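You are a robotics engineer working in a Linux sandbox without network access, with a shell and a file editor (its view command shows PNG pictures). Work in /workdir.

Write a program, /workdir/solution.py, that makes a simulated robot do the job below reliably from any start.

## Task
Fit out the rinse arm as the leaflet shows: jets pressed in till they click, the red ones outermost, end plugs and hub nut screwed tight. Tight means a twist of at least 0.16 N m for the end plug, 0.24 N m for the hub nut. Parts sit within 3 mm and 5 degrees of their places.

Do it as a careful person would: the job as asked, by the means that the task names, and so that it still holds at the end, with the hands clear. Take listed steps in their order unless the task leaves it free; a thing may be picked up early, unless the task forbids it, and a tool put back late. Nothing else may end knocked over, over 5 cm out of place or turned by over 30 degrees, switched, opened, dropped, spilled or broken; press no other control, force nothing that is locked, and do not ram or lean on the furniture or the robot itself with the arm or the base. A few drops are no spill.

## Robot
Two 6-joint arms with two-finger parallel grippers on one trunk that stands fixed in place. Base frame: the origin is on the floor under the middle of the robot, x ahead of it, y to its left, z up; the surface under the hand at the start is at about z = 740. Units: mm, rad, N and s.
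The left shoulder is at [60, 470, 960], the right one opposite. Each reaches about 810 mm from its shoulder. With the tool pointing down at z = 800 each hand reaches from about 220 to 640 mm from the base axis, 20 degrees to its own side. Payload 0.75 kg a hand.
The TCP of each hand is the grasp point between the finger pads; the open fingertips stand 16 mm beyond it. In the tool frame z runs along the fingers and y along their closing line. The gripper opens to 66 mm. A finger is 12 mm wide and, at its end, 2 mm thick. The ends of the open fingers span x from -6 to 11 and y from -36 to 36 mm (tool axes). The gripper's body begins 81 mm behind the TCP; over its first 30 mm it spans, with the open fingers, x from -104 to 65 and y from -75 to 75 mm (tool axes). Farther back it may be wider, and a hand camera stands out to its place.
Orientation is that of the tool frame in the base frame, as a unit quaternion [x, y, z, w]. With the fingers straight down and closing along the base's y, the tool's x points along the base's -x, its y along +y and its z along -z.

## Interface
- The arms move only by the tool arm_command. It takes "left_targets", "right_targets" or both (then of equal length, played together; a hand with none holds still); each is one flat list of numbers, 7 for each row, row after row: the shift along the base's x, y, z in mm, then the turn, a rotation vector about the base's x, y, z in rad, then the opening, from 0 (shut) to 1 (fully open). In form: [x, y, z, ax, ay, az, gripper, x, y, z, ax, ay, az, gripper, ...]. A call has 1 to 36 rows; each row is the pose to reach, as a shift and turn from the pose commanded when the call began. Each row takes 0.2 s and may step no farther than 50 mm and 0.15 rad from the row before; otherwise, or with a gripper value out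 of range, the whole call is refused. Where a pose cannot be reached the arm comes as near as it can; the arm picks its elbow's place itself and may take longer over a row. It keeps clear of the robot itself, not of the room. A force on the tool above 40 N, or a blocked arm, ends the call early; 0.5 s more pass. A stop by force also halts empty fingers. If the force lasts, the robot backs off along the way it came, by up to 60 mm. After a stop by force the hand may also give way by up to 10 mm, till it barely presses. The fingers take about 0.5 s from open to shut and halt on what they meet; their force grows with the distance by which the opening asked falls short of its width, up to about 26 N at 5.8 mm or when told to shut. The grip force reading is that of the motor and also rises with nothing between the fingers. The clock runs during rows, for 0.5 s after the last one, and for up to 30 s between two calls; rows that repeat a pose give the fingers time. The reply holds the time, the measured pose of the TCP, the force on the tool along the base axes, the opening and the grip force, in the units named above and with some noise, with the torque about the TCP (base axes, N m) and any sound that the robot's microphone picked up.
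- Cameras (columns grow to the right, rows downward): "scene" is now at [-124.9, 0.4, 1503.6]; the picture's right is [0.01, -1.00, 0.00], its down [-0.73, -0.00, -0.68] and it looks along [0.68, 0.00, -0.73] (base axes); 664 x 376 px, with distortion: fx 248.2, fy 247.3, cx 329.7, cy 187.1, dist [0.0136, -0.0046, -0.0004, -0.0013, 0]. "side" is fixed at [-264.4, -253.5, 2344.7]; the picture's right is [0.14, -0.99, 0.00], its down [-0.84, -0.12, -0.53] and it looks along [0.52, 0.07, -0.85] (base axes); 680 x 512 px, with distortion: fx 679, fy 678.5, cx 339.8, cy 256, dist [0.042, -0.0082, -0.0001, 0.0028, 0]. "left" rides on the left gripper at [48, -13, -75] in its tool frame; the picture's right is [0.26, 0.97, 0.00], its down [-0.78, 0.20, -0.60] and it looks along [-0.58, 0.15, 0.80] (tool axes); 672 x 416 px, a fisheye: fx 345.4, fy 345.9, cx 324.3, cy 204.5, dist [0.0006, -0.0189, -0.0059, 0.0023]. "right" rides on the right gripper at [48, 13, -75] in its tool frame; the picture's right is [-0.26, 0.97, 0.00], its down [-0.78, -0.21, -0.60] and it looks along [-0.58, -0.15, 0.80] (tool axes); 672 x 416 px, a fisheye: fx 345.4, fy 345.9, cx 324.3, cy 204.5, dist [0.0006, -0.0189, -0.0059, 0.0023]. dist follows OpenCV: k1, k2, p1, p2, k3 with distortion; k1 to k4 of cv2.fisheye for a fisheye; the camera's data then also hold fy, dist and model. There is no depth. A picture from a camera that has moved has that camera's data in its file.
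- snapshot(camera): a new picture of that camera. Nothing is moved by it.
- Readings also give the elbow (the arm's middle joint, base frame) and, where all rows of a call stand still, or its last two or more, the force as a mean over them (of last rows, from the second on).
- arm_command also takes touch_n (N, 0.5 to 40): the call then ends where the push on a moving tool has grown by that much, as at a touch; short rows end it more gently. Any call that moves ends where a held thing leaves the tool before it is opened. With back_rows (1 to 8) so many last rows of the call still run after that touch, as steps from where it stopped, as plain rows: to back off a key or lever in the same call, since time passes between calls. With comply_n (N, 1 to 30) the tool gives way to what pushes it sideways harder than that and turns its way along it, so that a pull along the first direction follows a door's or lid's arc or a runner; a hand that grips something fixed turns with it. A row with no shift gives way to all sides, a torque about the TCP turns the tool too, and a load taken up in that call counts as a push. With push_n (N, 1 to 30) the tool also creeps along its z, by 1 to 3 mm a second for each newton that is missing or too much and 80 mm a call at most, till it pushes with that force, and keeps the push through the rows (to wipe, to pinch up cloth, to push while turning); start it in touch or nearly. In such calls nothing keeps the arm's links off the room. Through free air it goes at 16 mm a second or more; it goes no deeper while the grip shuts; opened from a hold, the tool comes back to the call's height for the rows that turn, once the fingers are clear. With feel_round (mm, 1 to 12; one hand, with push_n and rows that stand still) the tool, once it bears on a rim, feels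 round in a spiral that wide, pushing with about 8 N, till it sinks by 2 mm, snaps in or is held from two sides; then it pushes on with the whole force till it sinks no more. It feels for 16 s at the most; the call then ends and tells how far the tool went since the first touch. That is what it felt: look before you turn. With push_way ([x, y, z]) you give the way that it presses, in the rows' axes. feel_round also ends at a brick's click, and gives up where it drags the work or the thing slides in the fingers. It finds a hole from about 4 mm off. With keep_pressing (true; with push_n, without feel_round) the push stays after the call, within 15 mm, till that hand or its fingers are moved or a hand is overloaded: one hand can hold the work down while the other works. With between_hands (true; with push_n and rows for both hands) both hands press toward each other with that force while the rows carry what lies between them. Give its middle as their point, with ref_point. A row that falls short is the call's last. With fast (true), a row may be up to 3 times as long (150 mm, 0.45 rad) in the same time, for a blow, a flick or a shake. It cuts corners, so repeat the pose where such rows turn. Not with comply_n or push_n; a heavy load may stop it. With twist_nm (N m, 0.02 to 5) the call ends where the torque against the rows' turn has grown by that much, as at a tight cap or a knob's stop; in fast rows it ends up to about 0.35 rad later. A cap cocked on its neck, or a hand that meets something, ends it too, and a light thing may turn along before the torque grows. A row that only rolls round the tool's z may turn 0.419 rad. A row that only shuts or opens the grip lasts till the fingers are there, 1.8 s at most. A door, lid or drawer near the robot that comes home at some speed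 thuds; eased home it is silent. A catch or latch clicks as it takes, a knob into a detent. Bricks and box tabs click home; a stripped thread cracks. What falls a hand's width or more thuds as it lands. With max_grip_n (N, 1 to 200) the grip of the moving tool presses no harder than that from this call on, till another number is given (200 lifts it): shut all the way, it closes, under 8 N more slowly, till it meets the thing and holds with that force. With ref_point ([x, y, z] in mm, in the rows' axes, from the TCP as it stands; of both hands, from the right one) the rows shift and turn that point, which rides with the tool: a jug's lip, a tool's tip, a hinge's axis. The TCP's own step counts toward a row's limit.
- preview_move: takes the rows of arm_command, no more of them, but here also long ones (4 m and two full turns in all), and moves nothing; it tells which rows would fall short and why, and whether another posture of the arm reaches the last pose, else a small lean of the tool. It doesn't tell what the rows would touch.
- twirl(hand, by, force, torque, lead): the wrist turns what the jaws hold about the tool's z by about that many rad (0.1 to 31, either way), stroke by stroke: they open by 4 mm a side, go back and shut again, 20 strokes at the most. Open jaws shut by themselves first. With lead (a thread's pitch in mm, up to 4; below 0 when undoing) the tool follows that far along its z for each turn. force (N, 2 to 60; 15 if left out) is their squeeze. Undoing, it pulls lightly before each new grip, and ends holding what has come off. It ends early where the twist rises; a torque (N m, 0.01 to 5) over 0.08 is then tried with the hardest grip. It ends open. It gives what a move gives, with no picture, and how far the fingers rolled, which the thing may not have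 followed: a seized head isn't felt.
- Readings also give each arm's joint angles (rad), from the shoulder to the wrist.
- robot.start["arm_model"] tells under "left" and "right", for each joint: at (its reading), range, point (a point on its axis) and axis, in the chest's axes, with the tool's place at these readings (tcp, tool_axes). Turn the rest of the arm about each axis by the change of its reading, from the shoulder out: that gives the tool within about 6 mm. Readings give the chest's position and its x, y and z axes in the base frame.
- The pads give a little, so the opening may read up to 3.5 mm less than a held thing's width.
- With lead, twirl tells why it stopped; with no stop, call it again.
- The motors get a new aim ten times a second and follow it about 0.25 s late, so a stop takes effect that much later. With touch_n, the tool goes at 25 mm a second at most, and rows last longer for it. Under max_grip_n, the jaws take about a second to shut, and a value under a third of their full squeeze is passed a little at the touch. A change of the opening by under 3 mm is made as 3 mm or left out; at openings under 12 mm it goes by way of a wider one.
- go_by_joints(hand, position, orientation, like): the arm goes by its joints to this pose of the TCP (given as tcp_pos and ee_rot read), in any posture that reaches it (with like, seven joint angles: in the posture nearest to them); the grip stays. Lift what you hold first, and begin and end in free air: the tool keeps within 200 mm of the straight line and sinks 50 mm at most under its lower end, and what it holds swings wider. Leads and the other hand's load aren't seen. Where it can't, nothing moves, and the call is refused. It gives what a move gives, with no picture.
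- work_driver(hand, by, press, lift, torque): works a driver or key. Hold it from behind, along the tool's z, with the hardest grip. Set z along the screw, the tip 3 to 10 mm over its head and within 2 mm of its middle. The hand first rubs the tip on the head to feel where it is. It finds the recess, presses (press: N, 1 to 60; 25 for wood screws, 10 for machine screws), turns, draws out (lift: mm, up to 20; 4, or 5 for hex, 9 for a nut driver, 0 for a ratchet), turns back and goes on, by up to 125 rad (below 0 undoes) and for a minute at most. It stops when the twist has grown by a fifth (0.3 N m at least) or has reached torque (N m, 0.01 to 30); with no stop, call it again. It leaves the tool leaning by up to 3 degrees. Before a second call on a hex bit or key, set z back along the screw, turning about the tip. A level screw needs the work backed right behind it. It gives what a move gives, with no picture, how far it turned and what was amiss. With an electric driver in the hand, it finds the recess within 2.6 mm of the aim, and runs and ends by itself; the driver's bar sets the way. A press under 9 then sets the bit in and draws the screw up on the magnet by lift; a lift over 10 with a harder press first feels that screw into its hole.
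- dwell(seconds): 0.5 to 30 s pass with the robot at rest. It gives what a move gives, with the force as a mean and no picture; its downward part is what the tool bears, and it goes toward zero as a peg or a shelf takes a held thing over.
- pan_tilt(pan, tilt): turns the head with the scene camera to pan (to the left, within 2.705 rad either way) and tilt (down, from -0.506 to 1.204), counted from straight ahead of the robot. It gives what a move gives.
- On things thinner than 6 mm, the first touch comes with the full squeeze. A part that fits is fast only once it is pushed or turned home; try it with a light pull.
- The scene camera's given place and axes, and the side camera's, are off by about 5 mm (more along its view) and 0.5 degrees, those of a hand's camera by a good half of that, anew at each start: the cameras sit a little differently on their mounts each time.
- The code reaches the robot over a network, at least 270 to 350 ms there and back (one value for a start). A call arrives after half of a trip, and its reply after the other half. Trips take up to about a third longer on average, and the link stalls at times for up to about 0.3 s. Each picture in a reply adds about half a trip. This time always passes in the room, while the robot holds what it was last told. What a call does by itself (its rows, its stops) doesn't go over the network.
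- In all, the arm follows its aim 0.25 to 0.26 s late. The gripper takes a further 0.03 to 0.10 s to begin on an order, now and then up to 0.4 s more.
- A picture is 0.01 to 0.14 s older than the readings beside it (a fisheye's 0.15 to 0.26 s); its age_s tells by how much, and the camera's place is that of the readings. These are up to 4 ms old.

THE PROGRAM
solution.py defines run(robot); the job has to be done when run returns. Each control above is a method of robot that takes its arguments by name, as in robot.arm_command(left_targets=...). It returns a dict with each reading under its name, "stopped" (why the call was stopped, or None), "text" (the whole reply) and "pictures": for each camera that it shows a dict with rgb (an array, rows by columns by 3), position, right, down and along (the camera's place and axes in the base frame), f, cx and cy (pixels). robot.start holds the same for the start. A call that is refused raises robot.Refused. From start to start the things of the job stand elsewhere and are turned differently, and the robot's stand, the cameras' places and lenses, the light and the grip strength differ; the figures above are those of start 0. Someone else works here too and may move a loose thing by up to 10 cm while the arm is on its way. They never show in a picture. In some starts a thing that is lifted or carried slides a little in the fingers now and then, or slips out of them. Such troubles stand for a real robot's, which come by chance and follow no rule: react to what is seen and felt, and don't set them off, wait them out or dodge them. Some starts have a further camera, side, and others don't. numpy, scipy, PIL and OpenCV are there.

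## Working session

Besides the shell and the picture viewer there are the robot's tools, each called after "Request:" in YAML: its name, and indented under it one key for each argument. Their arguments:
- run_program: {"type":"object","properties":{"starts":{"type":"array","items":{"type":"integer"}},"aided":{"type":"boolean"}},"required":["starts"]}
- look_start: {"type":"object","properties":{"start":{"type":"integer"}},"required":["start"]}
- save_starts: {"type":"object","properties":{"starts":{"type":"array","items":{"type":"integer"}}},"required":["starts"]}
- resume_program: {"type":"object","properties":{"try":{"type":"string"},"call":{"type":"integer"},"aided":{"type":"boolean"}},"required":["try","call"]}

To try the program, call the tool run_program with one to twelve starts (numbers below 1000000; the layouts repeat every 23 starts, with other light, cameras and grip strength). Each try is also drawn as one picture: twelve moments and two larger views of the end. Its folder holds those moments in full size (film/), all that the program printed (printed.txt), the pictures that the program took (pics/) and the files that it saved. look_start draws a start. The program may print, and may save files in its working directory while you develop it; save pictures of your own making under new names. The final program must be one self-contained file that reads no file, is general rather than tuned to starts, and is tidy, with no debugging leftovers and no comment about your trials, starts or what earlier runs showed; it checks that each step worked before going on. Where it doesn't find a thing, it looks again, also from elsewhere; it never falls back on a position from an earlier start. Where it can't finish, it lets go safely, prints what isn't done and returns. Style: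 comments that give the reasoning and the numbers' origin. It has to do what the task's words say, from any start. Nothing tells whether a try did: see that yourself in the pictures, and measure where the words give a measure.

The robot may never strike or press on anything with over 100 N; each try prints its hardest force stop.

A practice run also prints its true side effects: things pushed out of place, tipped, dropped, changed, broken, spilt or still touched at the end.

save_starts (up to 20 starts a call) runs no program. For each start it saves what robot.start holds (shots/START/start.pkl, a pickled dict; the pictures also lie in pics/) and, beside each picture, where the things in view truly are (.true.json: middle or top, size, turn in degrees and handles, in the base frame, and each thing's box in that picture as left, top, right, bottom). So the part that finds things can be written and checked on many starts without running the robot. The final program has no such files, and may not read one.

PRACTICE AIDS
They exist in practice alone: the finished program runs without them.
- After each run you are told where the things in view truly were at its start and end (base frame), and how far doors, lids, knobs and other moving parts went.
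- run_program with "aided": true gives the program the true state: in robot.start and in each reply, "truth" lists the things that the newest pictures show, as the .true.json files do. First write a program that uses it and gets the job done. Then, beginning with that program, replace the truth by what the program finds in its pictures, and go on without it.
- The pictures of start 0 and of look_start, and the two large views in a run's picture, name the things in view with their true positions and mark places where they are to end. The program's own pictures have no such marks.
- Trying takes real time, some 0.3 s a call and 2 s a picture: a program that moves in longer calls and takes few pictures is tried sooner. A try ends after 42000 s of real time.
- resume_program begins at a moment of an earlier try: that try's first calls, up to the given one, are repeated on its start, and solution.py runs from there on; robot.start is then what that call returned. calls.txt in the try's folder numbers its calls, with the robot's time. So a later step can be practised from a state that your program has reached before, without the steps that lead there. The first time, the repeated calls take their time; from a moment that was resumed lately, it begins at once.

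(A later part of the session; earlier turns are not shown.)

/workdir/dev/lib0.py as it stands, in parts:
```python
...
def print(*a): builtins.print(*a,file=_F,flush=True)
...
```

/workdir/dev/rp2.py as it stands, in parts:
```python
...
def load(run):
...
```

```bash
cd /workdir; cat src/1_geometry.py src/2_shapes.py; cat dev/rec.py
```

```text
from contextlib import suppress

import cv2
import numpy as np
from numpy.linalg import inv as inverse
from scipy import ndimage
from scipy.spatial import ConvexHull
from scipy.spatial.transform import Rotation

# ----------------------------------------------------------------------------
# Poses (4 x 4 matrices, mm) and the arms' kinematics
# ----------------------------------------------------------------------------

UP = np.array([0.0, 0.0, 1.0])


def unit(v):
    return v / np.maximum(np.linalg.norm(v, axis=-1, keepdims=True), 1e-9)


def turn(vector):
    return cv2.Rodrigues(np.array(vector, float))[0]


def turn_between(start, end):
    """Rotation vector that takes one pose's axes to the other's."""
    return Rotation.from_matrix(end[:3, :3] @ start[:3, :3].T).as_rotvec()


def pose(place=(0, 0, 0), axes=None):
    matrix = np.eye(4)
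    matrix[:3, 3] = place
    if axes is not None:
        matrix[:3, :3] = axes
    return matrix


def carry(matrix, points):
    return np.asarray(points, float) @ matrix[:3, :3].T + matrix[:3, 3]


def nudged(matrix, shift, rotation=(0, 0, 0)):
    """The pose shifted, and turned about its own origin, in its parent's axes."""
    return pose(matrix[:3, 3] + shift, turn(rotation) @ matrix[:3, :3])


def raised(matrix, height):
    return nudged(matrix, height * UP)


def heading(yaw):
    return np.array([np.cos(yaw), np.sin(yaw), 0.0])


def tool_axes(yaw, pitch):
    """Fingers down and closing level, their tips leaning by pitch toward yaw."""
    return turn([0, 0, yaw]) @ turn([0, np.pi - pitch, 0])


# The link lengths and joint signs are those of robot.start["arm_model"],
# written as a closed form so that the inverse is exact.
SHOULDER = {"left": np.array([60.0, 470, 960]), "right": np.array([60.0, -470, 960])}
JOINT_SIGNS = {"left": np.array([-1.0, 1, 1, -1, 1, -1]), "right": np.ones(6)}
UPPER_ARM = np.array([60.0, 0, 300])
FOREARM = 300.0
WRIST_TO_TCP = 199.7
FLANGE = np.array([[0.0, 0, 1], [0, 1, 0], [-1, 0, 0]])


def chain(side, q):
    """The tool's pose, and the direction of and a point on each joint's axis."""
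    base = turn([0, 0, q[0]])
    elbow = SHOULDER[side] + base @ turn([0, q[1], 0]) @ UPPER_ARM
    fore = base @ turn([0, q[1] + q[2] - np.pi / 2, 0])
    wrist = elbow + fore[:, 0] * FOREARM
    rolled = fore @ turn([q[3], 0, 0])
    hand = rolled @ turn([0, q[4], 0]) @ turn([q[5], 0, 0])
    axes = np.array([UP, base[:, 1], base[:, 1], fore[:, 0], rolled[:, 1], hand[:, 0]])
    points = np.array([SHOULDER[side], SHOULDER[side], elbow, wrist, wrist, wrist])
    return pose(wrist + hand[:, 0] * WRIST_TO_TCP, hand @ FLANGE), axes, points


def jacobian(side, q, point=None):
    """Shift of a point that rides with the tool, and the tool's turn, per joint."""
    tool, axes, points = chain(side, q)
    point = tool[:3, 3] if point is None else point
    return np.vstack([np.cross(axes, point - points).T, axes.T])


def wrist_offset(side, tool):
    return tool[:3, 3] - tool[:3, 2] * WRIST_TO_TCP - SHOULDER[side]


def solve_joints(side, tool):
    """Joint angles with the elbow up; beyond reach, those of the stretched arm."""
    wrist = wrist_offset(side, tool)
    upper = np.linalg.norm(UPPER_ARM)
    cosine = (wrist @ wrist - upper ** 2 - FOREARM ** 2) / (2 * upper * FOREARM)
    bend = np.arccos(np.clip(cosine, -1, 0.99))
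    lean = np.arctan2(np.hypot(*wrist[:2]), wrist[2])
    lean -= np.arctan2(FOREARM * np.sin(bend), upper + FOREARM * np.cos(bend))
    crank = np.arctan2(UPPER_ARM[0], UPPER_ARM[2])
    swing = np.arctan2(wrist[1], wrist[0])
    fore = turn([0, 0, swing]) @ turn([0, lean + bend - np.pi / 2, 0])
    m = fore.T @ tool[:3, :3] @ FLANGE.T
    return np.array([swing, lean - crank, bend + crank, np.arctan2(m[1, 0], -m[2, 0]),
                     np.arccos(np.clip(m[0, 0], -1, 1)), np.arctan2(m[0, 1], m[0, 2])])


def camera_mount(side):
    """The hand camera in the tool's frame (x right, y down, z along), as designed."""
    s = 1 if side == "right" else -1
    along = unit(np.array([-0.5768, -0.1538 * s, 0.8023]))
    down = unit(np.cross(along, [-0.2573 * s, 0.9663, 0]))
    return pose([48.3, 12.8 * s, -75], np.column_stack([np.cross(down, along), down, along]))


# ----------------------------------------------------------------------------
# Shapes: the edges that are matched in pictures and the solids that hide them
# ----------------------------------------------------------------------------

def ring(radius, z, count=24, centre=(0, 0)):
    angle = np.linspace(0, 2 * np.pi, count, endpoint=False)
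    return np.column_stack([centre[0] + radius * np.cos(angle),
                            centre[1] + radius * np.sin(angle), np.full(count, z)])


def box(xs, ys, zs):
    return np.array([(x, y, z) for x in xs for y in ys for z in zs], float)


# An edge is a table with a row for each short piece of it: a point, the step to the
# next point, the direction out of the thing, and what lies on the inner side.
ANYTHING, DARK, OWN_COLOUR = 0, 1, 2


def line_edge(start, end, count, outward=(0, 0, 0), inside=ANYTHING):
    step = np.subtract(end, start) / count
    points = start + (np.arange(count)[:, None] + 0.5) * step
    return np.hstack([points, np.tile([*step, *outward, inside], (count, 1))])


def rim_edge(radius, z, centre=(0, 0), inside=ANYTHING):
    count = int(12 + 2 * radius)
    outward = ring(1, 0, count)
    step = np.cross(UP, outward) * 2 * np.pi * radius / count
    return np.column_stack([ring(radius, z, count, centre), step, outward, np.full(count, inside)])


class Shape:
    """Edges that are always there, a turned profile of (radius, z), and convex solids."""

    def __init__(self, edges=(), profile=(), solids=(), margin=-0.3, kind=None):
        self.fixed_edges, self.kind = np.vstack([np.zeros((0, 10)), *edges]), kind
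        self.profile = np.reshape(profile, (-1, 2)).astype(float)
        self.walls = [(*a, *b) for a, b in zip(profile, profile[1:]) if b[1] > a[1]]
        self.corners = [np.vstack([ring(r0, z0), ring(r1, z1)]) for r0, z0, r1, z1 in self.walls]
        self.corners += list(solids)
        # A margin under zero keeps a solid from hiding the edges on its own surface.
        self.planes = [np.unique(ConvexHull(c).equations.round(6), axis=0) - [0, 0, 0, margin]
                       for c in self.corners]

    def edges(self, eye):
        """The fixed edges, and the profile's outline as it is seen from eye."""
        rows = [np.zeros((0, 10))]
        bearing, distance = np.arctan2(eye[1], eye[0]), np.hypot(eye[0], eye[1])
        for r0, z0, r1, z1 in self.walls:
            radius_at_eye = r0 + (r1 - r0) * (eye[2] - z0) / (z1 - z0)
            if abs(radius_at_eye) < 0.95 * distance:
                for sign in (-1, 1):
                    out = heading(bearing + sign * np.arccos(radius_at_eye / distance))
                    rows.append(line_edge(r0 * out + z0 * UP, r1 * out + z1 * UP,
                                          int(1 + (z1 - z0) / 1.5), out, OWN_COLOUR))
        # A rim is outline where just one of the two faces that meet in it faces the eye.
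        runs = np.vstack([(1, 0), np.diff(self.profile, axis=0), (-1, 0)])
        for (radius, z), below, above in zip(self.profile, runs, runs[1:]):
            if below[0] * above[1] > below[1] * above[0]:
                rim = rim_edge(radius, z, inside=OWN_COLOUR)
                ahead = rim[:, 6:8] @ eye[:2] - radius
                first, second = (dz * ahead - dr * (eye[2] - z) for dr, dz in (below, above))
                run = unit(below) + unit(above)
                rim[:, 6:9] = rim[:, 6:9] * run[1] - UP * run[0]
                rows.append(rim[first * second < 0])
        outline = np.vstack(rows)
        # What stands before the thing's own body shows too faintly to be of use.
        return np.vstack([self.fixed_edges, outline[~self.hides(eye, 2 * outline[:, :3] - eye)]])

    def hides(self, eye, points):
        """Whether the sight line to each point passes through one of the solids."""
        hidden = np.zeros(len(points), bool)
        for planes in self.planes:
            outside = planes[:, :3] @ eye + planes[:, 3]
            rate = (points - eye) @ planes[:, :3].T
            crossing = -outside / np.where(np.abs(rate) < 1e-9, 1e-9, rate)
            enter = np.where(rate < 0, crossing, 0).max(1)
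            leave = np.where(rate >= 0, crossing, 1).min(1)
            hidden |= np.maximum(enter, 0) < np.minimum(leave, 1)
        return hidden


def finger_shape(gap):
    """Both fingers in the tool's frame, measured in the hand cameras' pictures.

    The edges are the three that border the gap: the tip, the far inner edge and the
    near outer edge.  The solids (blade and knuckle) are a little too large.
    """
    outline = [((0.5, -0.04, 15.85), (7, 0.08, 16.1), (0, -1, 1)),
               ((-2.02, 0.25, 13), (-14.58, 3.71, -22), (-1, -1, 0)),
               ((9.35, 3.45, 13), (13.23, 11.42, -6), (1, 1, 0))]
    blade = np.vstack([box((-1, 8.5), (0, 2), [16]), box((-14.6, 16.5), (3.7, 18), [-22]),
                       box((-30, 23), (7, 25), [-60]), box((-22, 22), (7, 25), [-85])])
    knuckle = np.vstack([box((10, 19), (6, 23), [-34]), box((10, 30), (7, 25), (-45, -58))])
    edges, solids = [], []
    for mirror in np.array([(1, 1, 1), (1, -1, 1)]):
        shift = mirror * (0, gap / 2, 0)
        edges += [line_edge(mirror * a + shift, mirror * b + shift, 10, mirror * outward, DARK)
                  for a, b, outward in outline]
        solids += [mirror * blade + shift, mirror * knuckle + shift]
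    return Shape(edges, solids=solids, margin=0.4)


# The rinse arm's own frame has its origin on the bar's top under the spindle and
# its y along the bar.  All sizes were measured in the hand cameras' pictures.
BAR_ABOVE_TABLE = 34.0
HUB_TOP = 10.0
SPINDLE_TOP = 42.0
BLUE_HOLES, RED_HOLES, PLUG_HOLES = (-55, -95, 55, 95), (-135, 135), (-187, 187)
HOLES = sorted(BLUE_HOLES + RED_HOLES + PLUG_HOLES)


def bar_shape(filled):
    """The rinse arm without those holes' rims that have been filled."""
    edges = [rim_edge(6.75 if y in PLUG_HOLES else 4.75, 0, (0, y), DARK)
             for y in HOLES if y not in filled]
    edges += [line_edge((18 * x, 32 * y, 0), (18 * x, 160 * y, 0), 40)
              for x in (-1, 1) for y in (-1, 1)]
    edges.append(rim_edge(12.8, HUB_TOP))
    return Shape(edges, [(27, 0), (27, HUB_TOP), (4.8, HUB_TOP), (4.8, SPINDLE_TOP - 3)])


class Kind:
    """A kind of part.  Its origin is the middle of the face that it rests on.

    colour and spread are the middle and the half axes of its range in Picture.colours;
    stem is how far it reaches below its origin.
    """

    def __init__(self, name, profile, bore, colour, spread, stem=()):
        self.name, self.colour, self.spread = name, colour, spread
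        self.stem = -stem[0][1] if stem else 0
        self.radius, self.height = np.max(profile, axis=0)
        # A narrow bore is dark; a wide one shows what lies behind it.
        top = [rim_edge(bore, self.height, inside=DARK if bore < 10 else ANYTHING)] if bore else []
        if not stem:
            top.append(rim_edge(self.radius, self.height))
        self.seated = Shape(top, profile, kind=self)
        self.whole = Shape(top, [*stem, *profile], kind=self)


RACK_TOP = 16.0
JET = [(8.85, 0), (8.85, 11.2), (8.25, 11.8), (6, 11.8), (6, 14.95), (3.85, 17.2)]
JET_STEM = [(3.6, -7.8), (4.4, -6.6), (4.4, 0)]
BUSH = Kind("bearing bush", [(12.4, 0), (12.4, 20)], 5.45, (0.27, 0.03, 0.1), (0.16, 0.3, 0.9))
SEAL = Kind("hub seal", [(22, 0), (22, 9)], 12.9, (0.85, -0.6, -0.4), (0.4, 0.7, 1.2))
COVER = Kind("hub cover", [(25, 0), (25, 8)], 5.45, (0.26, 0.1, 0), (0.15, 0.2, 0.9))
NUT = Kind("hub nut", [(11, 0), (11, 4), (16, 4), (16, 15)], 5.2,
           (0.42, -0.8, -0.3), (0.24, 0.65, 1.2))
BLUE = Kind("blue jet", JET, 1.5, (-0.2, 0.85, -0.4), (0.6, 0.45, 1.2), JET_STEM)
RED = Kind("red jet", JET, 1.5, (1.3, 0.05, -0.8), (0.7, 0.4, 1.4), JET_STEM)
PLUG = Kind("end plug", [(14.1, 0), (14.1, 11.8), (12.9, 13.4)], 0,
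            (0.25, 0.17, -1.1), (0.22, 0.25, 0.85), [(5, -8), (6, -7), (6, 0)])
KINDS = (BUSH, SEAL, COVER, NUT, BLUE, RED, PLUG)


import pickle as _pk, builtins as _b, time as _time
_LOG=[];_F=open('log.txt','w')
def dbg(*a):
    _b.print(*[np.round(x,2) if isinstance(x,(np.ndarray,float)) else x for x in a],file=_F,flush=True)
np.set_printoptions(suppress=True,linewidth=220,precision=2)
def _strip(o):
    o=dict(o)
    if o.get('pictures'): o['pictures']={k:{**v,'rgb':None} for k,v in o['pictures'].items()}
    return o
class Recorder:
    def __init__(s,robot):
        s._r=robot;s.start=robot.start;s.Refused=robot.Refused;_LOG.append(('start',{},_strip(robot.start)));s._f=open('log.pkl','wb');_pk.dump(_LOG[-1],s._f);s.truth={}
        s._note(robot.start)
    def _note(s,o):
        if o.get('truth'): s.truth=o['truth']
    def __getattr__(s,name):
        def f(**k):
            o=getattr(s._r,name)(**k);_LOG.append((name,k,_strip(o)));_pk.dump(_LOG[-1],s._f);s._f.flush();s._note(o)
            for l in o['text'].split('\n'):
                if l and name!='snapshot' and not l.startswith(('t:','left_','right_','chest','head','left joints','right joints','stops so')): dbg('   >>',len(_LOG)-1,l[:200])
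            return o
        return f
def ncall(): return len(_LOG)-1
import copyreg as _cr, io as _io, os as _os
def _kind(n): return next(k for k in KINDS if k.name==n)
class _P(_pk.Pickler):
    def persistent_id(s,o):
        if isinstance(o,Recorder): return ('robot',)
        if isinstance(o,dict) and 'rgb' in o: return ('none',)
        if isinstance(o,Kind): return ('kind',o.name)
        if isinstance(o,type) and globals().get(o.__name__) is o and o.__module__==__name__: return ('class',o.__name__)
        if isinstance(o,Shape) and o.kind is not None:
            for n in('seated','whole'):
                if getattr(o.kind,n) is o: return ('shape',o.kind.name,n)
def checkpoint(obj):
    import copy
    o=copy.copy(obj);o.overviews=[]
    for p,v in obj.overviews:
        p=copy.copy(p);p.rgb=p.colours=p.likenesses=None;o.overviews.append((p,v))
    _P(open(f'c{ncall():03d}.pkl','wb'),4).dump(o);dbg('CHECKPOINT',ncall())
def revive(data,robot):
    class U(_pk.Unpickler):
        def persistent_load(s,p): return None if p[0]=='none' else robot if p[0]=='robot' else _kind(p[1]) if p[0]=='kind' else globals()[p[1]] if p[0]=='class' else getattr(_kind(p[1]),p[2])
    return U(_io.BytesIO(data)).load()
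def true_near(job,name,near):
    r=job.arm.robot;c=[t for t in (r.truth or []) if name.split()[-1] in t['name'] and 'rack' not in t['name']]
    if not c: return ''
    t=min(c,key=lambda t:np.hypot(t['centre'][0]-near[0],t['centre'][1]-near[1]));return f"T{np.round(np.subtract(t['centre'],near),0)} {t.get('tilt','')}"
def show(job,pic,bodies,name,*notes):
    E=job.estimate;b=bodies[0]
    _pk.dump((E.state,E.covariance,E.anchor,pic.side,pic.joints,[(b.frame,b.at,b.shape.kind and b.shape.kind.name,b.shape.kind and b.shape is b.shape.kind.whole) for b in bodies]),open(f's{ncall():03d}.pkl','wb'))
    if name=='survey': return dbg(ncall(),name,pic.side,[x.shape.kind.name[:5] for x in bodies if x.frame=='table'])
    k=b.shape.kind;t=''
    if k:
        w=(job.arm.tool if b.frame=='tool' else E.frame(b.frame))@b.at
        t=f"{np.round(b.at[:3,3],1)} lean{np.round(np.degrees(w[:2,2]),1)} "+true_near(job,k.name,carry(w,[0,0,(k.height-(8 if k.stem else 0))/2]))
    dbg(ncall(),name,t,'sup',' '.join(f'{x.support:.2f}/{x.seen:.0f}' for x in bodies[:2]),*notes)
```

```bash
cd /workdir; cat src/3_vision.py
```

```text
# ----------------------------------------------------------------------------
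# Pictures
# ----------------------------------------------------------------------------

class Picture:
    """A hand camera's picture, with the arm's readings that go with it."""

    def __init__(self, data, side, joints, gap):
        self.side, self.joints, self.fingers = side, joints, finger_shape(gap)
        self.rgb = np.asarray(data["rgb"], np.float32)
        self.size = np.array(self.rgb.shape[1::-1])
        self.focal = np.array([data["f"], data["fy"]])
        self.centre = np.array([data["cx"], data["cy"]])
        self.dist = data["dist"]
        # Colours are logs of red over green, blue over green and green.  Taking the
        # green table top as their zero removes the light's tint and level.
        red, green, blue = np.log(cv2.GaussianBlur(self.rgb, (0, 0), 0.8) + 4).transpose(2, 0, 1)
        self.colours = np.dstack([red - green, blue - green, green])
        greenish = (self.colours[..., :2].max(2) < -0.1) & (self.rgb[..., 1] > 60)
        if greenish.any():
            self.colours -= np.median(self.colours[greenish], axis=0)
        self.table = (np.abs(self.colours[..., :2]).max(2) < 0.11) & (self.colours[..., 2] > -0.75)
        self.likenesses = {None: np.zeros_like(green)}

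    def likeness(self, kind):
        """For each pixel, near 1 if it has the kind's colour and near 0 if not."""
        if kind not in self.likenesses:
            distance = (((self.colours - kind.colour) / kind.spread) ** 2).sum(2)
            self.likenesses[kind] = np.float32(1 / (1 + distance ** 3))
        return self.likenesses[kind]

    def stretch(self, angle):
        k, square = self.dist, angle * angle
        return 1 + square * (k[0] + square * (k[1] + square * (k[2] + square * k[3])))

    def project(self, points):
        """Pixels of points in the camera's frame (the fisheye model of OpenCV)."""
        off_axis = np.maximum(np.hypot(points[..., 0], points[..., 1]), 1e-9)
        angle = np.arctan2(off_axis, points[..., 2])
        scale = angle * self.stretch(np.minimum(angle, 1.2)) / off_axis
        return points[..., :2] * scale[..., None] * self.focal + self.centre

    def rays(self, pixels):
        flat = (np.asarray(pixels, float) - self.centre) / self.focal
        angle = bent = np.linalg.norm(flat, axis=-1, keepdims=True)
        for _ in range(6):
            angle = bent / self.stretch(np.minimum(angle, 1.2))
        return np.concatenate([unit(flat) * np.sin(angle), np.cos(angle)], -1)

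    def shows(self, pixels, border=6):
        # Beyond 1.02 focal lengths from the middle lie the lens's black corners.
        inside = ((pixels > border) & (pixels < self.size - 1 - border)).all(-1)
        return inside & (np.linalg.norm((pixels - self.centre) / self.focal, axis=-1) < 1.02)

    def across(self, image, pixels, normals, steps):
        """The image's values at these distances along the normals."""
        places = np.float32(pixels[:, None] + steps[:, None] * normals[:, None])
        return cv2.remap(image, places, None, cv2.INTER_CUBIC, borderMode=cv2.BORDER_REPLICATE)

    def outline(self, edges, view):
        """Pixels, outward normals and lengths in pixels of edge pieces."""
        pixels = self.project(carry(view, edges[:, :3]))
        along = 10 * (self.project(carry(view, edges[:, :3] + 0.1 * edges[:, 3:6])) - pixels)
        normals = unit(along[:, ::-1] * (-1, 1))
        outward = self.project(carry(view, edges[:, :3] + 0.1 * edges[:, 6:9])) - pixels
        normals[(normals * outward).sum(1) < 0] *= -1
        return pixels, normals, np.linalg.norm(along, axis=1)

    def find_edges(self, pixels, normals, inside, kind, reach):
        """Offset along each normal to the likeliest edge nearby, and whether there is one."""
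        steps = np.arange(-reach - 1, reach + 1.01, 0.25)
        slope = 4 * ndimage.gaussian_filter1d(self.across(self.rgb, pixels, normals, steps),
                                              2.5, axis=1, order=1, mode="nearest")
        strength = np.where(inside[:, None] == DARK, np.maximum(slope.sum(2), 0) / np.sqrt(3),
                            np.linalg.norm(slope, axis=2))
        peaks = np.zeros_like(strength)
        middle = strength[:, 3:-3]
        peaks[:, 3:-3] = middle * (middle >= strength[:, 2:-4]) * (middle >= strength[:, 4:-2])
        inner, outer = (self.across(self.likeness(kind), pixels, normals, steps + away)
                        for away in (-2.5, 2.5))
        fitting = np.where(inside[:, None] == OWN_COLOUR, 0.2 + np.maximum(inner - outer, 0), 1)
        merit = np.sqrt(peaks) * fitting * np.exp(-(steps / reach) ** 2)
        rows, best = np.arange(len(pixels)), merit.argmax(1).clip(1, len(steps) - 2)
        before, at, after = (strength[rows, best + k] for k in (-1, 0, 1))
        vertex = 0.5 * (before - after) / np.minimum(before - 2 * at + after, -1e-6)
        # Grain alone gives slopes of up to about 6 grey levels a pixel.
        return steps[best] + 0.25 * vertex.clip(-1, 1), peaks[rows, best] > 8


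class Body:
    """A shape at a pose in the frame "table", "bar" or "tool".

    slack holds how far its pose may be off: three shifts and three turns.  After a
    fit, support is the share of its visible edges that the picture bears out, and
    seen is their length in pixels.
    """

    def __init__(self, shape, frame, at=None, slack=(0,) * 6):
        self.shape, self.frame = shape, frame
        self.at = np.eye(4) if at is None else at
        self.slack = np.array(slack, float)
        self.support = self.seen = 0.0
        self.doubt = self.slack


# ----------------------------------------------------------------------------
# What is known of the robot's errors and of the rinse arm's place
# ----------------------------------------------------------------------------

class Estimate:
    """A Kalman filter fed with the edges in the hand cameras' pictures.

    For each arm it holds the joints' offsets (6), the camera's offset on its mount
    (6) and a rest that is valid only near the pose of the last picture (6); then
    the rinse arm's x, y, z and yaw.  The spreads are those that the task gives.
    """

    FIRST = {"left": 0, "right": 18}
    REST = np.array([1.0] * 3 + [0.004] * 3)

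    def __init__(self):
        self.reset()

    def reset(self):
        arm = np.r_[0.02, 0.02, 0.02, 0.05, 0.04, 0.04, [3.0] * 3, [0.004] * 3, self.REST]
        self.state = np.zeros(40)
        self.state[38] = 740 + BAR_ABOVE_TABLE
        self.covariance = np.diag(np.r_[arm, arm, 50, 50, 4, 0.3] ** 2)
        self.anchor = {side: np.eye(4) for side in SHOULDER}
        self.bar_known = False

    def save(self):
        return self.state.copy(), self.covariance.copy()

    def restore(self, saved):
        self.state, self.covariance = (array.copy() for array in saved)

    def part(self, side, state=None):
        state = self.state if state is None else state
        return state[self.FIRST[side]:self.FIRST[side] + 18].reshape(3, 6)

    def nearness(self, side, tool):
        """How much of the rest still holds at a pose: it fades over about 150 mm."""
        anchor = self.anchor[side]
        moved = np.r_[tool[:3, 3] - anchor[:3, 3], 140 * (tool - anchor)[:3, :3].ravel()]
        return np.exp(-0.5 * (moved @ moved) / 150 ** 2)

    def tool(self, side, joints, state=None):
        """Where the tool truly is at these joint readings."""
        offsets, _, rest = self.part(side, state)
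        tool = chain(side, joints + offsets)[0]
        rest = rest * self.nearness(side, tool)
        return nudged(tool, rest[:3], rest[3:])

    def joints(self, side, tool):
        """The joint readings at which the tool truly has this pose."""
        offsets, _, rest = self.part(side)
        rest = rest * self.nearness(side, tool)
        return solve_joints(side, nudged(tool, -rest[:3], -rest[3:])) - offsets

    def frame(self, name, state=None):
        """The frame "bar", or "table": the same one lowered to the table's top."""
        x, y, z, yaw = (self.state if state is None else state)[36:]
        return pose([x, y, z - BAR_ABOVE_TABLE * (name == "table")], turn([0, 0, yaw]))

    def views(self, picture, state=None):
        """Each frame's pose in the camera's frame."""
        error = self.part(picture.side, state)[1]
        tool = inverse(nudged(camera_mount(picture.side), error[:3], error[3:]))
        base = tool @ inverse(self.tool(picture.side, picture.joints, state))
        return {"tool": tool, "base": base, "bar": base @ self.frame("bar", state),
                "table": base @ self.frame("table", state)}

    def arrive(self, picture):
        """Carry the rest over to the pose of a new picture."""
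        side = picture.side
        tool = self.tool(side, picture.joints)
        keep = self.nearness(side, tool)
        rest = self.FIRST[side] + np.arange(12, 18)
        self.state[rest] *= keep
        self.covariance[rest] *= keep
        self.covariance[:, rest] *= keep
        self.covariance[rest, rest] += (1.03 - keep ** 2) * self.REST ** 2
        # The rinse arm lies loose in its cradle, with about a millimetre of play.
        self.covariance[[36, 37, 39], [36, 37, 39]] += np.array([0.2, 0.2, 0.001]) ** 2
        self.anchor[side] = tool

    def visible_edges(self, picture, bodies, others=()):
        """For each body, the edge pieces that are in the picture and not hidden."""
        frames = self.views(picture)
        views = [frames[body.frame] @ body.at for body in [*bodies, *others]]
        blinds = [(body.shape, inverse(view)) for body, view in zip([*bodies, *others], views)]
        blinds.append((picture.fingers, inverse(frames["tool"])))
        result = []
        for body, view in zip(bodies, views):
            edges = body.shape.edges(inverse(view)[:3, 3])
            edges = edges[picture.shows(picture.project(carry(view, edges[:, :3])))]
            for shape, back in blinds:
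                if body.shape is not picture.fingers or shape is not picture.fingers:
                    edges = edges[~shape.hides(back[:3, 3], carry(back @ view, edges[:, :3]))]
            result.append(edges)
        return result

    def adjust(self, picture, bodies, match, reaches, learn=True):
        """Gauss-Newton fit of the state and the bodies' free poses to a picture.

        match(reach) gives, for each body, points on it, the pixels where they are
        seen, the normals along which that is known, and weights.  Without learn,
        only the bodies are moved.
        """
        first = self.FIRST[picture.side]
        free = np.r_[first:first + 18, 36:40] if learn else np.zeros(0, int)
        slack = np.concatenate([body.slack for body in bodies])
        loose = np.flatnonzero(slack)
        start, placed = self.state.copy(), [body.at for body in bodies]
        prior = np.diag(np.r_[np.zeros(len(free)), slack[loose] ** 2])
        prior[:len(free), :len(free)] = self.covariance[np.ix_(free, free)]
        information, scale = np.linalg.inv(prior), np.sqrt(np.diag(prior))

        def unpack(change):
            state, moves = start.copy(), np.zeros(len(slack))
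            state[free] += change[:len(free)]
            moves[loose] = change[len(free):]
            return state, [nudged(at, m[:3], m[3:]) for at, m in zip(placed, moves.reshape(-1, 6))]

        def residuals(change, matches):
            state, poses = unpack(change)
            frames = self.views(picture, state)
            return np.concatenate([
                ((picture.project(carry(frames[body.frame] @ at, points)) - pixels) * normals).sum(1)
                for body, at, (points, pixels, normals, _) in zip(bodies, poses, matches)])

        change, hessian = np.zeros(len(scale)), information
        for reach in reaches:
            matches = match(reach)
            miss = residuals(change, matches)
            slopes = np.column_stack([(residuals(change + step, matches) - miss) / step.sum()
                                      for step in np.diag(1e-3 * scale)])
            # Cauchy weights, so that edges of other things pull only a little.
            step = np.zeros(len(scale))
            for _ in range(3):
                weights = np.concatenate([m[3] for m in matches])
                weights = weights / (1 + ((miss + slopes @ step) / (0.3 * reach)) ** 2)
                hessian = information + slopes.T @ (slopes * weights[:, None])
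                step = -np.linalg.solve(hessian, information @ change + slopes.T @ (weights * miss))
            change = change + step
            self.state, poses = unpack(change)
            for body, at in zip(bodies, poses):
                body.at = at
        posterior = np.linalg.inv(hessian)
        slack[loose] = np.sqrt(np.diag(posterior))[len(free):]
        for body, doubt in zip(bodies, slack.reshape(-1, 6)):
            body.doubt = doubt
        if learn:
            # The other arm's errors follow through their correlation with these.
            count = len(free)
            gain = self.covariance[:, free] @ information[:count, :count]
            self.state = start + gain @ change[:count]
            self.covariance += gain @ (posterior - prior)[:count, :count] @ gain.T
            self.covariance = (self.covariance + self.covariance.T) / 2

    def fit(self, picture, bodies, reaches=(6, 4, 3, 2, 1.5), learn=True, others=()):
        """Fit the bodies' edges to the picture, looking ever less far for them.

        The others only hide what lies behind them.
        """
        def match(reach):
            frames, matches = self.views(picture), []
            for body, edges in zip(bodies, self.visible_edges(picture, bodies, others)):
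                pixels, normals, lengths = picture.outline(edges, frames[body.frame] @ body.at)
                offsets, found = np.zeros(0), np.zeros(0, bool)
                if len(edges):
                    offsets, found = picture.find_edges(
                        pixels, normals, edges[:, 9], body.shape.kind, reach)
                body.seen = lengths.sum()
                body.support = lengths[found & (np.abs(offsets) < 1)].sum() / max(body.seen, 1)
                # An edge is good to about 0.5 px, with errors alike over some 12 px.
                matches.append((edges[:, :3], pixels + offsets[:, None] * normals, normals,
                                found * np.minimum(lengths, 12) / 12 / 0.5 ** 2))
            return matches

        self.adjust(picture, bodies, match, reaches, learn)
        match(2)

    def fit_fingers(self, picture):
        """Learn the camera's place on its mount from the fingers' outline.

        Their hollows have edges too, on which a fit from afar may lock.  So the first
        fit begins at that shift, of all up to 10 mm, at which all edges are dark inside.
        """
        sideways = self.FIRST[picture.side] + 7
        if self.covariance[sideways, sideways] > 1:
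            edges, view = picture.fingers.fixed_edges, self.views(picture)["tool"]
            normals = picture.outline(edges, view)[1]
            shifts = box(*[np.arange(-10, 11)] * 3)
            pixels = picture.project(carry(view, edges[:, :3] - shifts[:, None]))
            inner, outer = (cv2.remap(picture.colours, np.float32(pixels + away * normals), None,
                                      cv2.INTER_LINEAR)[..., 2] for away in (-2, 2))
            self.part(picture.side)[1, :3] += shifts[np.tanh(2 * (outer - inner)).sum(1).argmax()]
        self.fit(picture, [Body(picture.fingers, "tool")], (6, 4, 2))

    def regain(self, picture, bodies, others):
        """Shift the arm's rest if fixed bodies lie beyond a fit's reach of about 2 mm.

        A true fit is borne out along over 0.6 of the edges, a false one along under 0.4.
        """
        before = self.save()
        for shift in [0 * UP, *ring(3.5, 0, 6)]:
            self.part(picture.side)[2, :3] += shift
            self.fit(picture, bodies, (6, 3, 2), others=others)
            self.restore(before)
            if sum((body.support - 0.55) * body.seen for body in bodies) >= 0:
                self.part(picture.side)[2, :3] += shift
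                if shift.any(): dbg("   >> REGAINED", shift)  #D
                return
        dbg("   >> LOST", [(round(b.support, 2), round(b.seen)) for b in bodies if b.seen])  #D

    def search(self, picture, body, starts, others=()):
        """Fit one body from each of these poses on, till a fit is convincing; keep the best."""
        best = -1, body.at
        for body.at in starts:
            self.fit(picture, [body], (8, 4, 2), learn=False, others=others)
            merit = body.support * min(body.seen / 100, 1)
            if merit > best[0] + 0.03:
                best = merit, body.at
            if merit > 0.82:
                break
        body.at = best[1]


def on_plane(picture, view, pixels, height):
    """Where the sight lines of pixels meet a level plane of the viewed frame."""
    back = inverse(view)
    rays = picture.rays(pixels) @ back[:3, :3].T
    return back[:3, 3] + rays * (back[2, 3] - height) / np.maximum(-rays[..., 2:], 1e-3)


def blobs(mask):
    """Centre, area and the pixels of a band around it, for each patch of a mask."""
    _, labels, stats, centres = cv2.connectedComponentsWithStats(mask.astype(np.uint8))
    for label in 1 + np.flatnonzero(stats[1:, 4] >= 8):
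        x, y, width, height, area = stats[label]
        x0, y0 = max(x - 8, 0), max(y - 8, 0)
        away = ndimage.distance_transform_edt(labels[y0:y + height + 8, x0:x + width + 8] != label)
        rows, columns = np.nonzero((away > 3) & (away <= 6))
        yield centres[label], area, (rows + y0, columns + x0)


def hole_pairings(estimate, picture):
    """Ways to pair dark spots with the bar's holes, best first; no calibration is needed.

    Any two spots may be any two holes.  That fixes a line and a scale on the table,
    and a pairing is the better the more spots it puts on holes.
    """
    level = picture.rgb.max(2)
    around = cv2.morphologyEx(level, cv2.MORPH_CLOSE, np.ones((45, 45), np.uint8))
    view, pixels, spots = estimate.views(picture)["base"], [], []
    for centre, area, band in blobs(level < 0.55 * around):
        spot = on_plane(picture, view, centre, estimate.state[38])
        rim = picture.project(carry(view, spot + ring(5, 0))).astype(np.float32)
        on_grey = np.median(picture.likeness(COVER)[band]) > 0.3  # the bar has the cover's colour
        if on_grey and 0.25 < area / max(cv2.contourArea(rim), 1) < 2.6:
            pixels.append(centre)
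            spots.append(spot)
    pixels, spots = np.reshape(pixels, (-1, 2)), np.reshape(spots, (-1, 3))
    holes, pairings = np.array(HOLES, float), {}
    for a, b in zip(*np.nonzero(spots[:, None, 1] < spots[None, :, 1] - 25)):
        for i, j in zip(*np.triu_indices(len(holes), 1)):
            along = (spots[b] - spots[a]) / (holes[j] - holes[i])
            if abs(np.linalg.norm(along) - 1) < 0.2:
                centre = spots[a] - holes[i] * along
                apart = np.linalg.norm(centre + holes[:, None, None] * along - spots, axis=2)
                hits = np.flatnonzero(apart.min(1) < 6)
                if len(hits) >= 3:
                    pairings[(*hits, *apart.argmin(1)[hits])] = (
                        (1 - (apart.min(1)[hits] / 9) ** 2).sum(), holes[hits],
                        pixels[apart.argmin(1)[hits]], centre, np.arctan2(-along[0], along[1]))
    return [pairing[1:] for pairing in sorted(pairings.values(), key=lambda p: -p[0])]


def lock_on_bar(estimate, picture, first):
    """Fit the rinse arm from its holes on.  Its edges tell if the pairing was right.

    The holes are nearly evenly spaced, so a camera's first lock has to show much of
    the bar, and later ones must lie within half a spacing of what is expected.
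    """
    before, bar = estimate.save(), Body(bar_shape(()), "bar")
    for holes, pixels, centre, yaw in hole_pairings(estimate, picture)[:8]:
        if not estimate.bar_known:
            estimate.state[[36, 37, 39]] = centre[0], centre[1], yaw
        elif np.linalg.norm(centre[:2] - estimate.state[36:38]) > (70 if first else 20):
            continue
        points = np.repeat(holes[:, None] * (0, 1, 0), 2, axis=0)
        matches = [(points, np.repeat(pixels, 2, axis=0), np.tile(np.eye(2), (len(holes), 1)),
                    np.full(len(points), 1 / 2.0 ** 2))]
        estimate.adjust(picture, [Body(Shape(), "bar")], lambda _: matches, (200, 60, 15))
        estimate.fit(picture, [bar], (4, 3, 2, 1.5))
        dbg("   lock", bar.support, round(bar.seen))  #D
        if bar.support > 0.7 and bar.seen > (550 if first else 200):
            estimate.bar_known = True
            return True
        estimate.restore(before)
    return False


def spot_parts(estimate, picture, kinds):
    """Kinds and rough places (table frame) of the patches that look like whole parts."""
    frames = estimate.views(picture)
    hand = inverse(frames["tool"])
    for kind in kinds:
        mask = ndimage.binary_fill_holes(ndimage.binary_opening(picture.likeness(kind) > 0.5))
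        for centre, area, band in blobs(mask):
            # A part with a stem sits in a white rack, or stands on its stem on the table.
            racked = bool(kind.stem) and picture.table[band].mean() < 0.8
            rest = RACK_TOP if racked else kind.stem
            place = on_plane(picture, frames["table"], centre, rest + kind.height / 2)
            place[2] = rest
            corners = np.vstack(kind.seated.corners) + place
            outline = picture.project(carry(frames["table"], corners)).astype(np.float32)
            expected = cv2.contourArea(cv2.convexHull(outline))
            behind_finger = picture.fingers.hides(hand[:3, 3], carry(hand @ frames["table"], [place]))
            ground = picture.table[band] | racked & (picture.colours[band][:, 2] > 0)
            if (0.55 < area / max(expected, 1) < 1.5 and expected > 40 and ground.mean() > 0.6
                    and picture.shows(outline, 0).all() and not behind_finger[0]):
                yield kind, place
```

```bash
cd /workdir; ls; ls -d tries/* 2>/dev/null | tail -15; cat dev/t31.py; cat dev/e20.py; cat dev/ed.py; cat dev/st.py
```

```text
__pycache__
dev
pics
runs
shots
solution.py
src
start0
truths.txt
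import glob,re,collections,numpy as np,sys,pickle
from scipy import ndimage
np.set_printoptions(suppress=True,linewidth=220,precision=2)
D=[]
for d in sorted(glob.glob('/workdir/runs/03[01567]_*')):
    if '035_start119' in d: continue
    t=open(d+'/log.txt').read()
    for s in t.split('=== STEP ')[1:]:
        h=s.split('\n')[0].split()
        idle=re.findall(r'idle +\[(.*?)\]',s)
        if not idle: continue
        R=[(float(m[0].split()[2]),np.array(m[1].split(),float)) for m in re.findall(r'bar \[(.*?)\].*\n +rises \[(.*?)\]',s)]
        D.append((d.split('/')[-1][:3]+'_'+d.split('start')[1],h[1]+h[2],np.array(idle[0].split(),float),R))
pickle.dump(D,open('/tmp/tw.pkl','wb'))
for name in('nut0','plug-187','plug187'):
    X=[x for x in D if x[1]==name];I=np.array([x[2] for x in X]);print(name,len(X),'idle mean',I.mean(0),'\n   sd',I.std(0))
    F=np.array([r for x in X for h,r in x[3][:-2] if len(r)==12]);print('   free n',len(F),'mean',F.mean(0),'\n   sd',F.std(0),'\n   max',F.max(0))
    A=np.array([r+x[2] for x in X for h,r in x[3][:-2] if len(r)==12]);print('   raw mean',A.mean(0),'\n   raw sd',A.std(0))
    print('   len last',[len(x[3][-1][1]) for x in X]);print('   last peak',np.sort([x[3][-1][1].max() for x in X]))
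    print('   h last',np.sort([x[3][-1][0] for x in X if x[0]>'037']))

# test: blue jets get no push in the grip; the first red jet and the first plug are set down once

_enter=Job.enter;_once=set()
def enter(self,kind,y):
    if kind in (RED,PLUG) and kind not in _once:
        _once.add(kind); raise Trouble('forced')
    return _enter(self,kind,y)
Job.enter=enter
def run(robot):
    robot=Recorder(robot); job=revive(open('/workdir/runs/031_start10/c767.pkl','rb').read(),robot)
    job.survey(); job.work(); job.withdraw(); print([k.name for k,_ in job.todo])
def sub(f,a,b,n=1):
    s=open(f).read(); assert s.count(a)>=1,(f,a); open(f,'w').write(s.replace(a,b) if n==0 else s.replace(a,b,n))
G,S,V,A,T,J=['/workdir/src/'+n+'.py' for n in('1_geometry','2_shapes','3_vision','4_arm','5_stance','6_job')]
# st.py RUNPREFIX : one compact report per start
import sys,glob,re
import numpy as np
for d in sorted(glob.glob('/workdir/runs/'+sys.argv[1]+'*')):
    t=open(d+'/log.txt').read(); t=re.sub(r' +',' ',t).replace('[ ','[').replace(' ]',']'); print('==',d.split('/')[-1])
    for s in t.split('=== STEP ')[1:]:
        h=s.split('\n')[0].split(); name=h[1][:4]+h[2] if h[1]!='jet' else h[0][:3]+h[2]
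        ent=re.findall(r'entered\? \w+ (\d+) \[(.*?)\] (\w+)',s)
        snap=re.findall(r'heard: (\w+).*\n press (\d+)',s)
        ris=[np.array(r.split(),float) for r in re.findall(r'rises \[(.*?)\]',s)]
        sl=[np.round(np.array(m.split(),float),0) for m in re.findall(r'held .*moved \[(.*?)\]',s)]
        sl=[m for m in sl if np.abs(m).max()>=2]
        sup=[float(x) for x in re.findall(r'(?:held|table|bar) .*?sup ([\d.]+)/',s)]
        cost=re.findall(r'stance \w+ ([\d.]+)',s)
        tr=re.findall(r'!!! TROUBLE (.*)',s); other=[x for x in re.findall(r'>> (\d+ .*)',s) if 'snap' not in x]
        odd=len(ent)!=1 or sl or tr or other or ris or min(sup+[1])<.65 or any(float(c)>2 for c in cost)
        if odd or '-a' in sys.argv:
            print(' ',name,'cost',*cost,f'tries{len(ent)}',f'minsup{min(sup+[1])}',*[a+b for a,b in snap],*(['slid']+sl if sl else []),*[x[:60] for x in other],*['!!'+x[:50] for x in tr],
                  *([f'strokes{len(ris)}']+[r[-3:] for r in ris[-2:]] if ris else []))
    print('  snaps',re.findall(r'heard: snap.*\n press (\d+)',t))
```

```bash
cd /workdir/dev; python t31.py; ls /workdir/runs | tail -14; python - <<'E'
import pickle,numpy as np
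np.set_printoptions(suppress=True,linewidth=220,precision=2)
D=pickle.load(open('/tmp/tw.pkl','rb'))
for n in('037_205','037_203','037_204'):
  for x in D:
    if x[0]==n:
        print(x[0],x[1],'idle',x[2])
        for h,r in x[3]: print('   ',h,r)
E
```

```text
nut0 43 idle mean [ 0.11  0.09  0.07  0.04  0.   -0.03  0.01  0.04  0.08  0.11  0.12  0.13] 
   sd [0.06 0.06 0.04 0.03 0.03 0.03 0.03 0.05 0.04 0.05 0.06 0.05]
   free n 159 mean [0.05 0.04 0.04 0.04 0.04 0.04 0.03 0.04 0.02 0.03 0.05 0.05] 
   sd [0.06 0.08 0.05 0.04 0.04 0.03 0.04 0.06 0.05 0.06 0.07 0.08] 
   max [0.25 0.28 0.19 0.16 0.15 0.11 0.14 0.24 0.15 0.3  0.35 0.36]
   raw mean [0.16 0.13 0.1  0.08 0.04 0.01 0.04 0.08 0.11 0.14 0.17 0.18] 
   raw sd [0.04 0.04 0.04 0.03 0.03 0.03 0.03 0.04 0.04 0.04 0.04 0.06]
   len last [2, 4, 5, 3, 2, 1, 2, 5, 3, 4, 2, 2, 3, 11, 1, 4, 1, 5, 4, 2, 3, 2, 2, 1, 3, 4, 2, 2, 3, 3, 3, 2, 1, 2, 2, 1, 3, 3, 2, 1, 2, 3, 5]
   last peak [0.37 0.39 0.4  0.4  0.4  0.4  0.4  0.41 0.41 0.42 0.42 0.42 0.42 0.43 0.43 0.44 0.44 0.45 0.45 0.46 0.48 0.48 0.49 0.49 0.49 0.5  0.5  0.5  0.51 0.51 0.52 0.52 0.53 0.53 0.54 0.55 0.58 0.58 0.6  0.6  0.62 0.63 0.67]
   h last [28.4 28.7 28.8 28.9 28.9 29.  29.  29.  29.1 29.1 29.1 29.3]
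plug-187 41 idle mean [ 0.09  0.08  0.06  0.05  0.02 -0.   -0.03 -0.02  0.01  0.04  0.04  0.06] 
   sd [0.05 0.04 0.04 0.04 0.03 0.04 0.03 0.04 0.04 0.04 0.04 0.05]
   free n 44 mean [0.03 0.01 0.03 0.02 0.04 0.02 0.02 0.02 0.03 0.04 0.08 0.1 ] 
   sd [0.05 0.05 0.05 0.05 0.05 0.04 0.04 0.04 0.04 0.05 0.07 0.11] 
   max [0.16 0.11 0.17 0.13 0.16 0.1  0.15 0.12 0.14 0.15 0.27 0.28]
   raw mean [ 0.13  0.1   0.1   0.07  0.06  0.03 -0.01  0.    0.03  0.08  0.12  0.16] 
   raw sd [0.05 0.05 0.05 0.05 0.04 0.03 0.03 0.03 0.03 0.05 0.07 0.11]
   len last [1, 2, 1, 1, 1, 1, 1, 1, 1, 1, 1, 1, 1, 3, 1, 1, 1, 1, 1, 1, 2, 1, 1, 1, 2, 2, 1, 2, 1, 1, 1, 1, 1, 1, 1, 1, 1, 1, 1, 1, 1]
   last peak [0.28 0.29 0.29 0.31 0.31 0.31 0.32 0.32 0.32 0.33 0.33 0.34 0.34 0.34 0.35 0.35 0.35 0.36 0.37 0.37 0.37 0.39 0.39 0.4  0.4  0.4  0.41 0.41 0.42 0.43 0.44 0.44 0.45 0.45 0.46 0.47 0.48 0.48 0.49 0.5  0.58]
   h last [0.6 0.7 0.7 0.7 0.8 0.8 0.9 1.  1.  1.  1. ]
plug187 40 idle mean [ 0.3   0.22  0.18  0.14  0.06 -0.06  0.09  0.16  0.19  0.25  0.3   0.32] 
   sd [0.05 0.09 0.05 0.05 0.05 0.03 0.05 0.04 0.07 0.05 0.08 0.09]
   free n 35 mean [ 0.01  0.04  0.04  0.03  0.03  0.04  0.   -0.    0.02  0.    0.01  0.04] 
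   sd [0.08 0.06 0.07 0.06 0.07 0.03 0.07 0.05 0.06 0.07 0.11 0.13] 
   max [0.19 0.12 0.2  0.2  0.18 0.1  0.13 0.1  0.2  0.21 0.23 0.28]
   raw mean [ 0.31  0.27  0.22  0.17  0.1  -0.02  0.09  0.17  0.22  0.25  0.32  0.38] 
   raw sd [0.07 0.08 0.05 0.04 0.04 0.02 0.04 0.05 0.05 0.07 0.11 0.13]
   len last [1, 1, 2, 1, 1, 3, 2, 2, 1, 2, 2, 4, 1, 2, 2, 2, 1, 2, 2, 2, 1, 1, 1, 1, 1, 2, 1, 3, 2, 1, 3, 2, 1, 1, 1, 1, 12, 9, 1, 2]
   last peak [0.26 0.28 0.29 0.29 0.29 0.29 0.31 0.31 0.32 0.32 0.32 0.33 0.33 0.33 0.33 0.36 0.36 0.37 0.37 0.38 0.39 0.39 0.39 0.4  0.4  0.4  0.4  0.41 0.42 0.43 0.43 0.43 0.44 0.44 0.44 0.46 0.48 0.5  0.57 0.62]
   h last [0.4 0.6 0.6 0.6 0.8 0.8 0.8 0.8 1.3 1.4]
036_start132
036_start133
037_start133
037_start134
037_start135
037_start136
037_start137
037_start200
037_start201
037_start202
037_start203
037_start204
037_start205
037_start206
037_205 nut0 idle [ 0.08  0.14  0.13  0.08 -0.01 -0.03 -0.01  0.15  0.09  0.13  0.08  0.17]
    30.4 [ 0.11  0.01 -0.11  0.05  0.05  0.02  0.03 -0.02  0.06  0.05  0.12  0.1 ]
    30.3 [ 0.06  0.04 -0.02 -0.01  0.05  0.01  0.08 -0.07 -0.11  0.05  0.12  0.06]
    29.8 [ 0.11  0.   -0.01 -0.02  0.04  0.02  0.06 -0.06  0.04  0.04  0.15  0.06]
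    29.4 [ 0.11  0.   -0.   -0.02 -0.01  0.04  0.05 -0.04  0.07  0.04  0.13  0.07]
    28.9 [0.26 0.39 0.32]
037_203 nut0 idle [ 0.11  0.08  0.05  0.03 -0.01 -0.02 -0.04  0.02  0.05  0.11  0.11  0.12]
    30.4 [0.06 0.06 0.04 0.05 0.04 0.03 0.04 0.03 0.05 0.05 0.04 0.06]
    30.1 [ 0.04  0.05  0.03  0.02  0.03  0.04  0.09  0.01  0.01  0.01 -0.01  0.02]
    29.8 [ 0.06  0.05  0.02  0.03  0.01 -0.02  0.08  0.06  0.07 -0.01  0.03  0.04]
    29.3 [ 0.06  0.1   0.08 -0.01  0.04  0.04  0.08  0.09  0.07  0.13  0.25  0.51]
    29.1 [0.58]
037_203 plug-187 idle [ 0.1   0.09  0.03  0.08 -0.02  0.01 -0.06 -0.06 -0.03  0.07  0.05  0.03]
    1.4 [ 0.01 -0.04  0.02 -0.06  0.02 -0.02  0.07  0.08  0.04  0.04  0.14  0.22]
    1.1 [0.22 0.25 0.52]
    1.0 [0.39]
037_203 plug187 idle [ 0.25  0.12  0.15  0.09  0.08 -0.06  0.08  0.12 -0.16  0.21  0.22  0.26]
    1.6 [ 0.03  0.13 -0.    0.03  0.03  0.05 -0.    0.09  0.37]
    1.4 [ 0.05  0.11  0.05  0.03 -0.09  0.02  0.01  0.05  0.36]
037_204 nut0 idle [ 0.2  -0.08  0.07  0.01 -0.   -0.03  0.01  0.1   0.1   0.12  0.03  0.14]
    30.3 [-0.04  0.2   0.01  0.03  0.02  0.06  0.03 -0.01  0.02  0.02  0.09  0.04]
    30.1 [-0.03  0.21  0.03  0.05  0.03  0.02  0.06 -0.02  0.    0.02  0.07  0.05]
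    29.5 [-0.04  0.21  0.03  0.1   0.05  0.01  0.04  0.02  0.03  0.01  0.1   0.02]
    29.3 [-0.05  0.24  0.04  0.08  0.05  0.05  0.04 -0.   -0.    0.04  0.13  0.12]
    29.0 [0.28 0.73]
    28.7 [-0.18  0.6 ]
037_204 plug-187 idle [ 0.1   0.06  0.07  0.03  0.06  0.02  0.04 -0.02  0.03  0.05  0.02  0.01]
    1.4 [-0.02  0.08  0.    0.02  0.02  0.   -0.07  0.06  0.08  0.07  0.23  0.31]
    0.9 [0.34]
037_204 plug187 idle [ 0.2   0.19  0.14  0.11 -0.07 -0.07  0.09  0.22  0.23  0.22  0.29  0.1 ]
    1.4 [ 0.15  0.04  0.08  0.03  0.15  0.07 -0.01 -0.02 -0.07 -0.04  0.06  0.22]
    0.9 [ 0.13  0.01  0.05  0.06  0.13  0.05 -0.02 -0.09  0.03  0.12 -0.13  0.58]
    0.6 [0.44]
```

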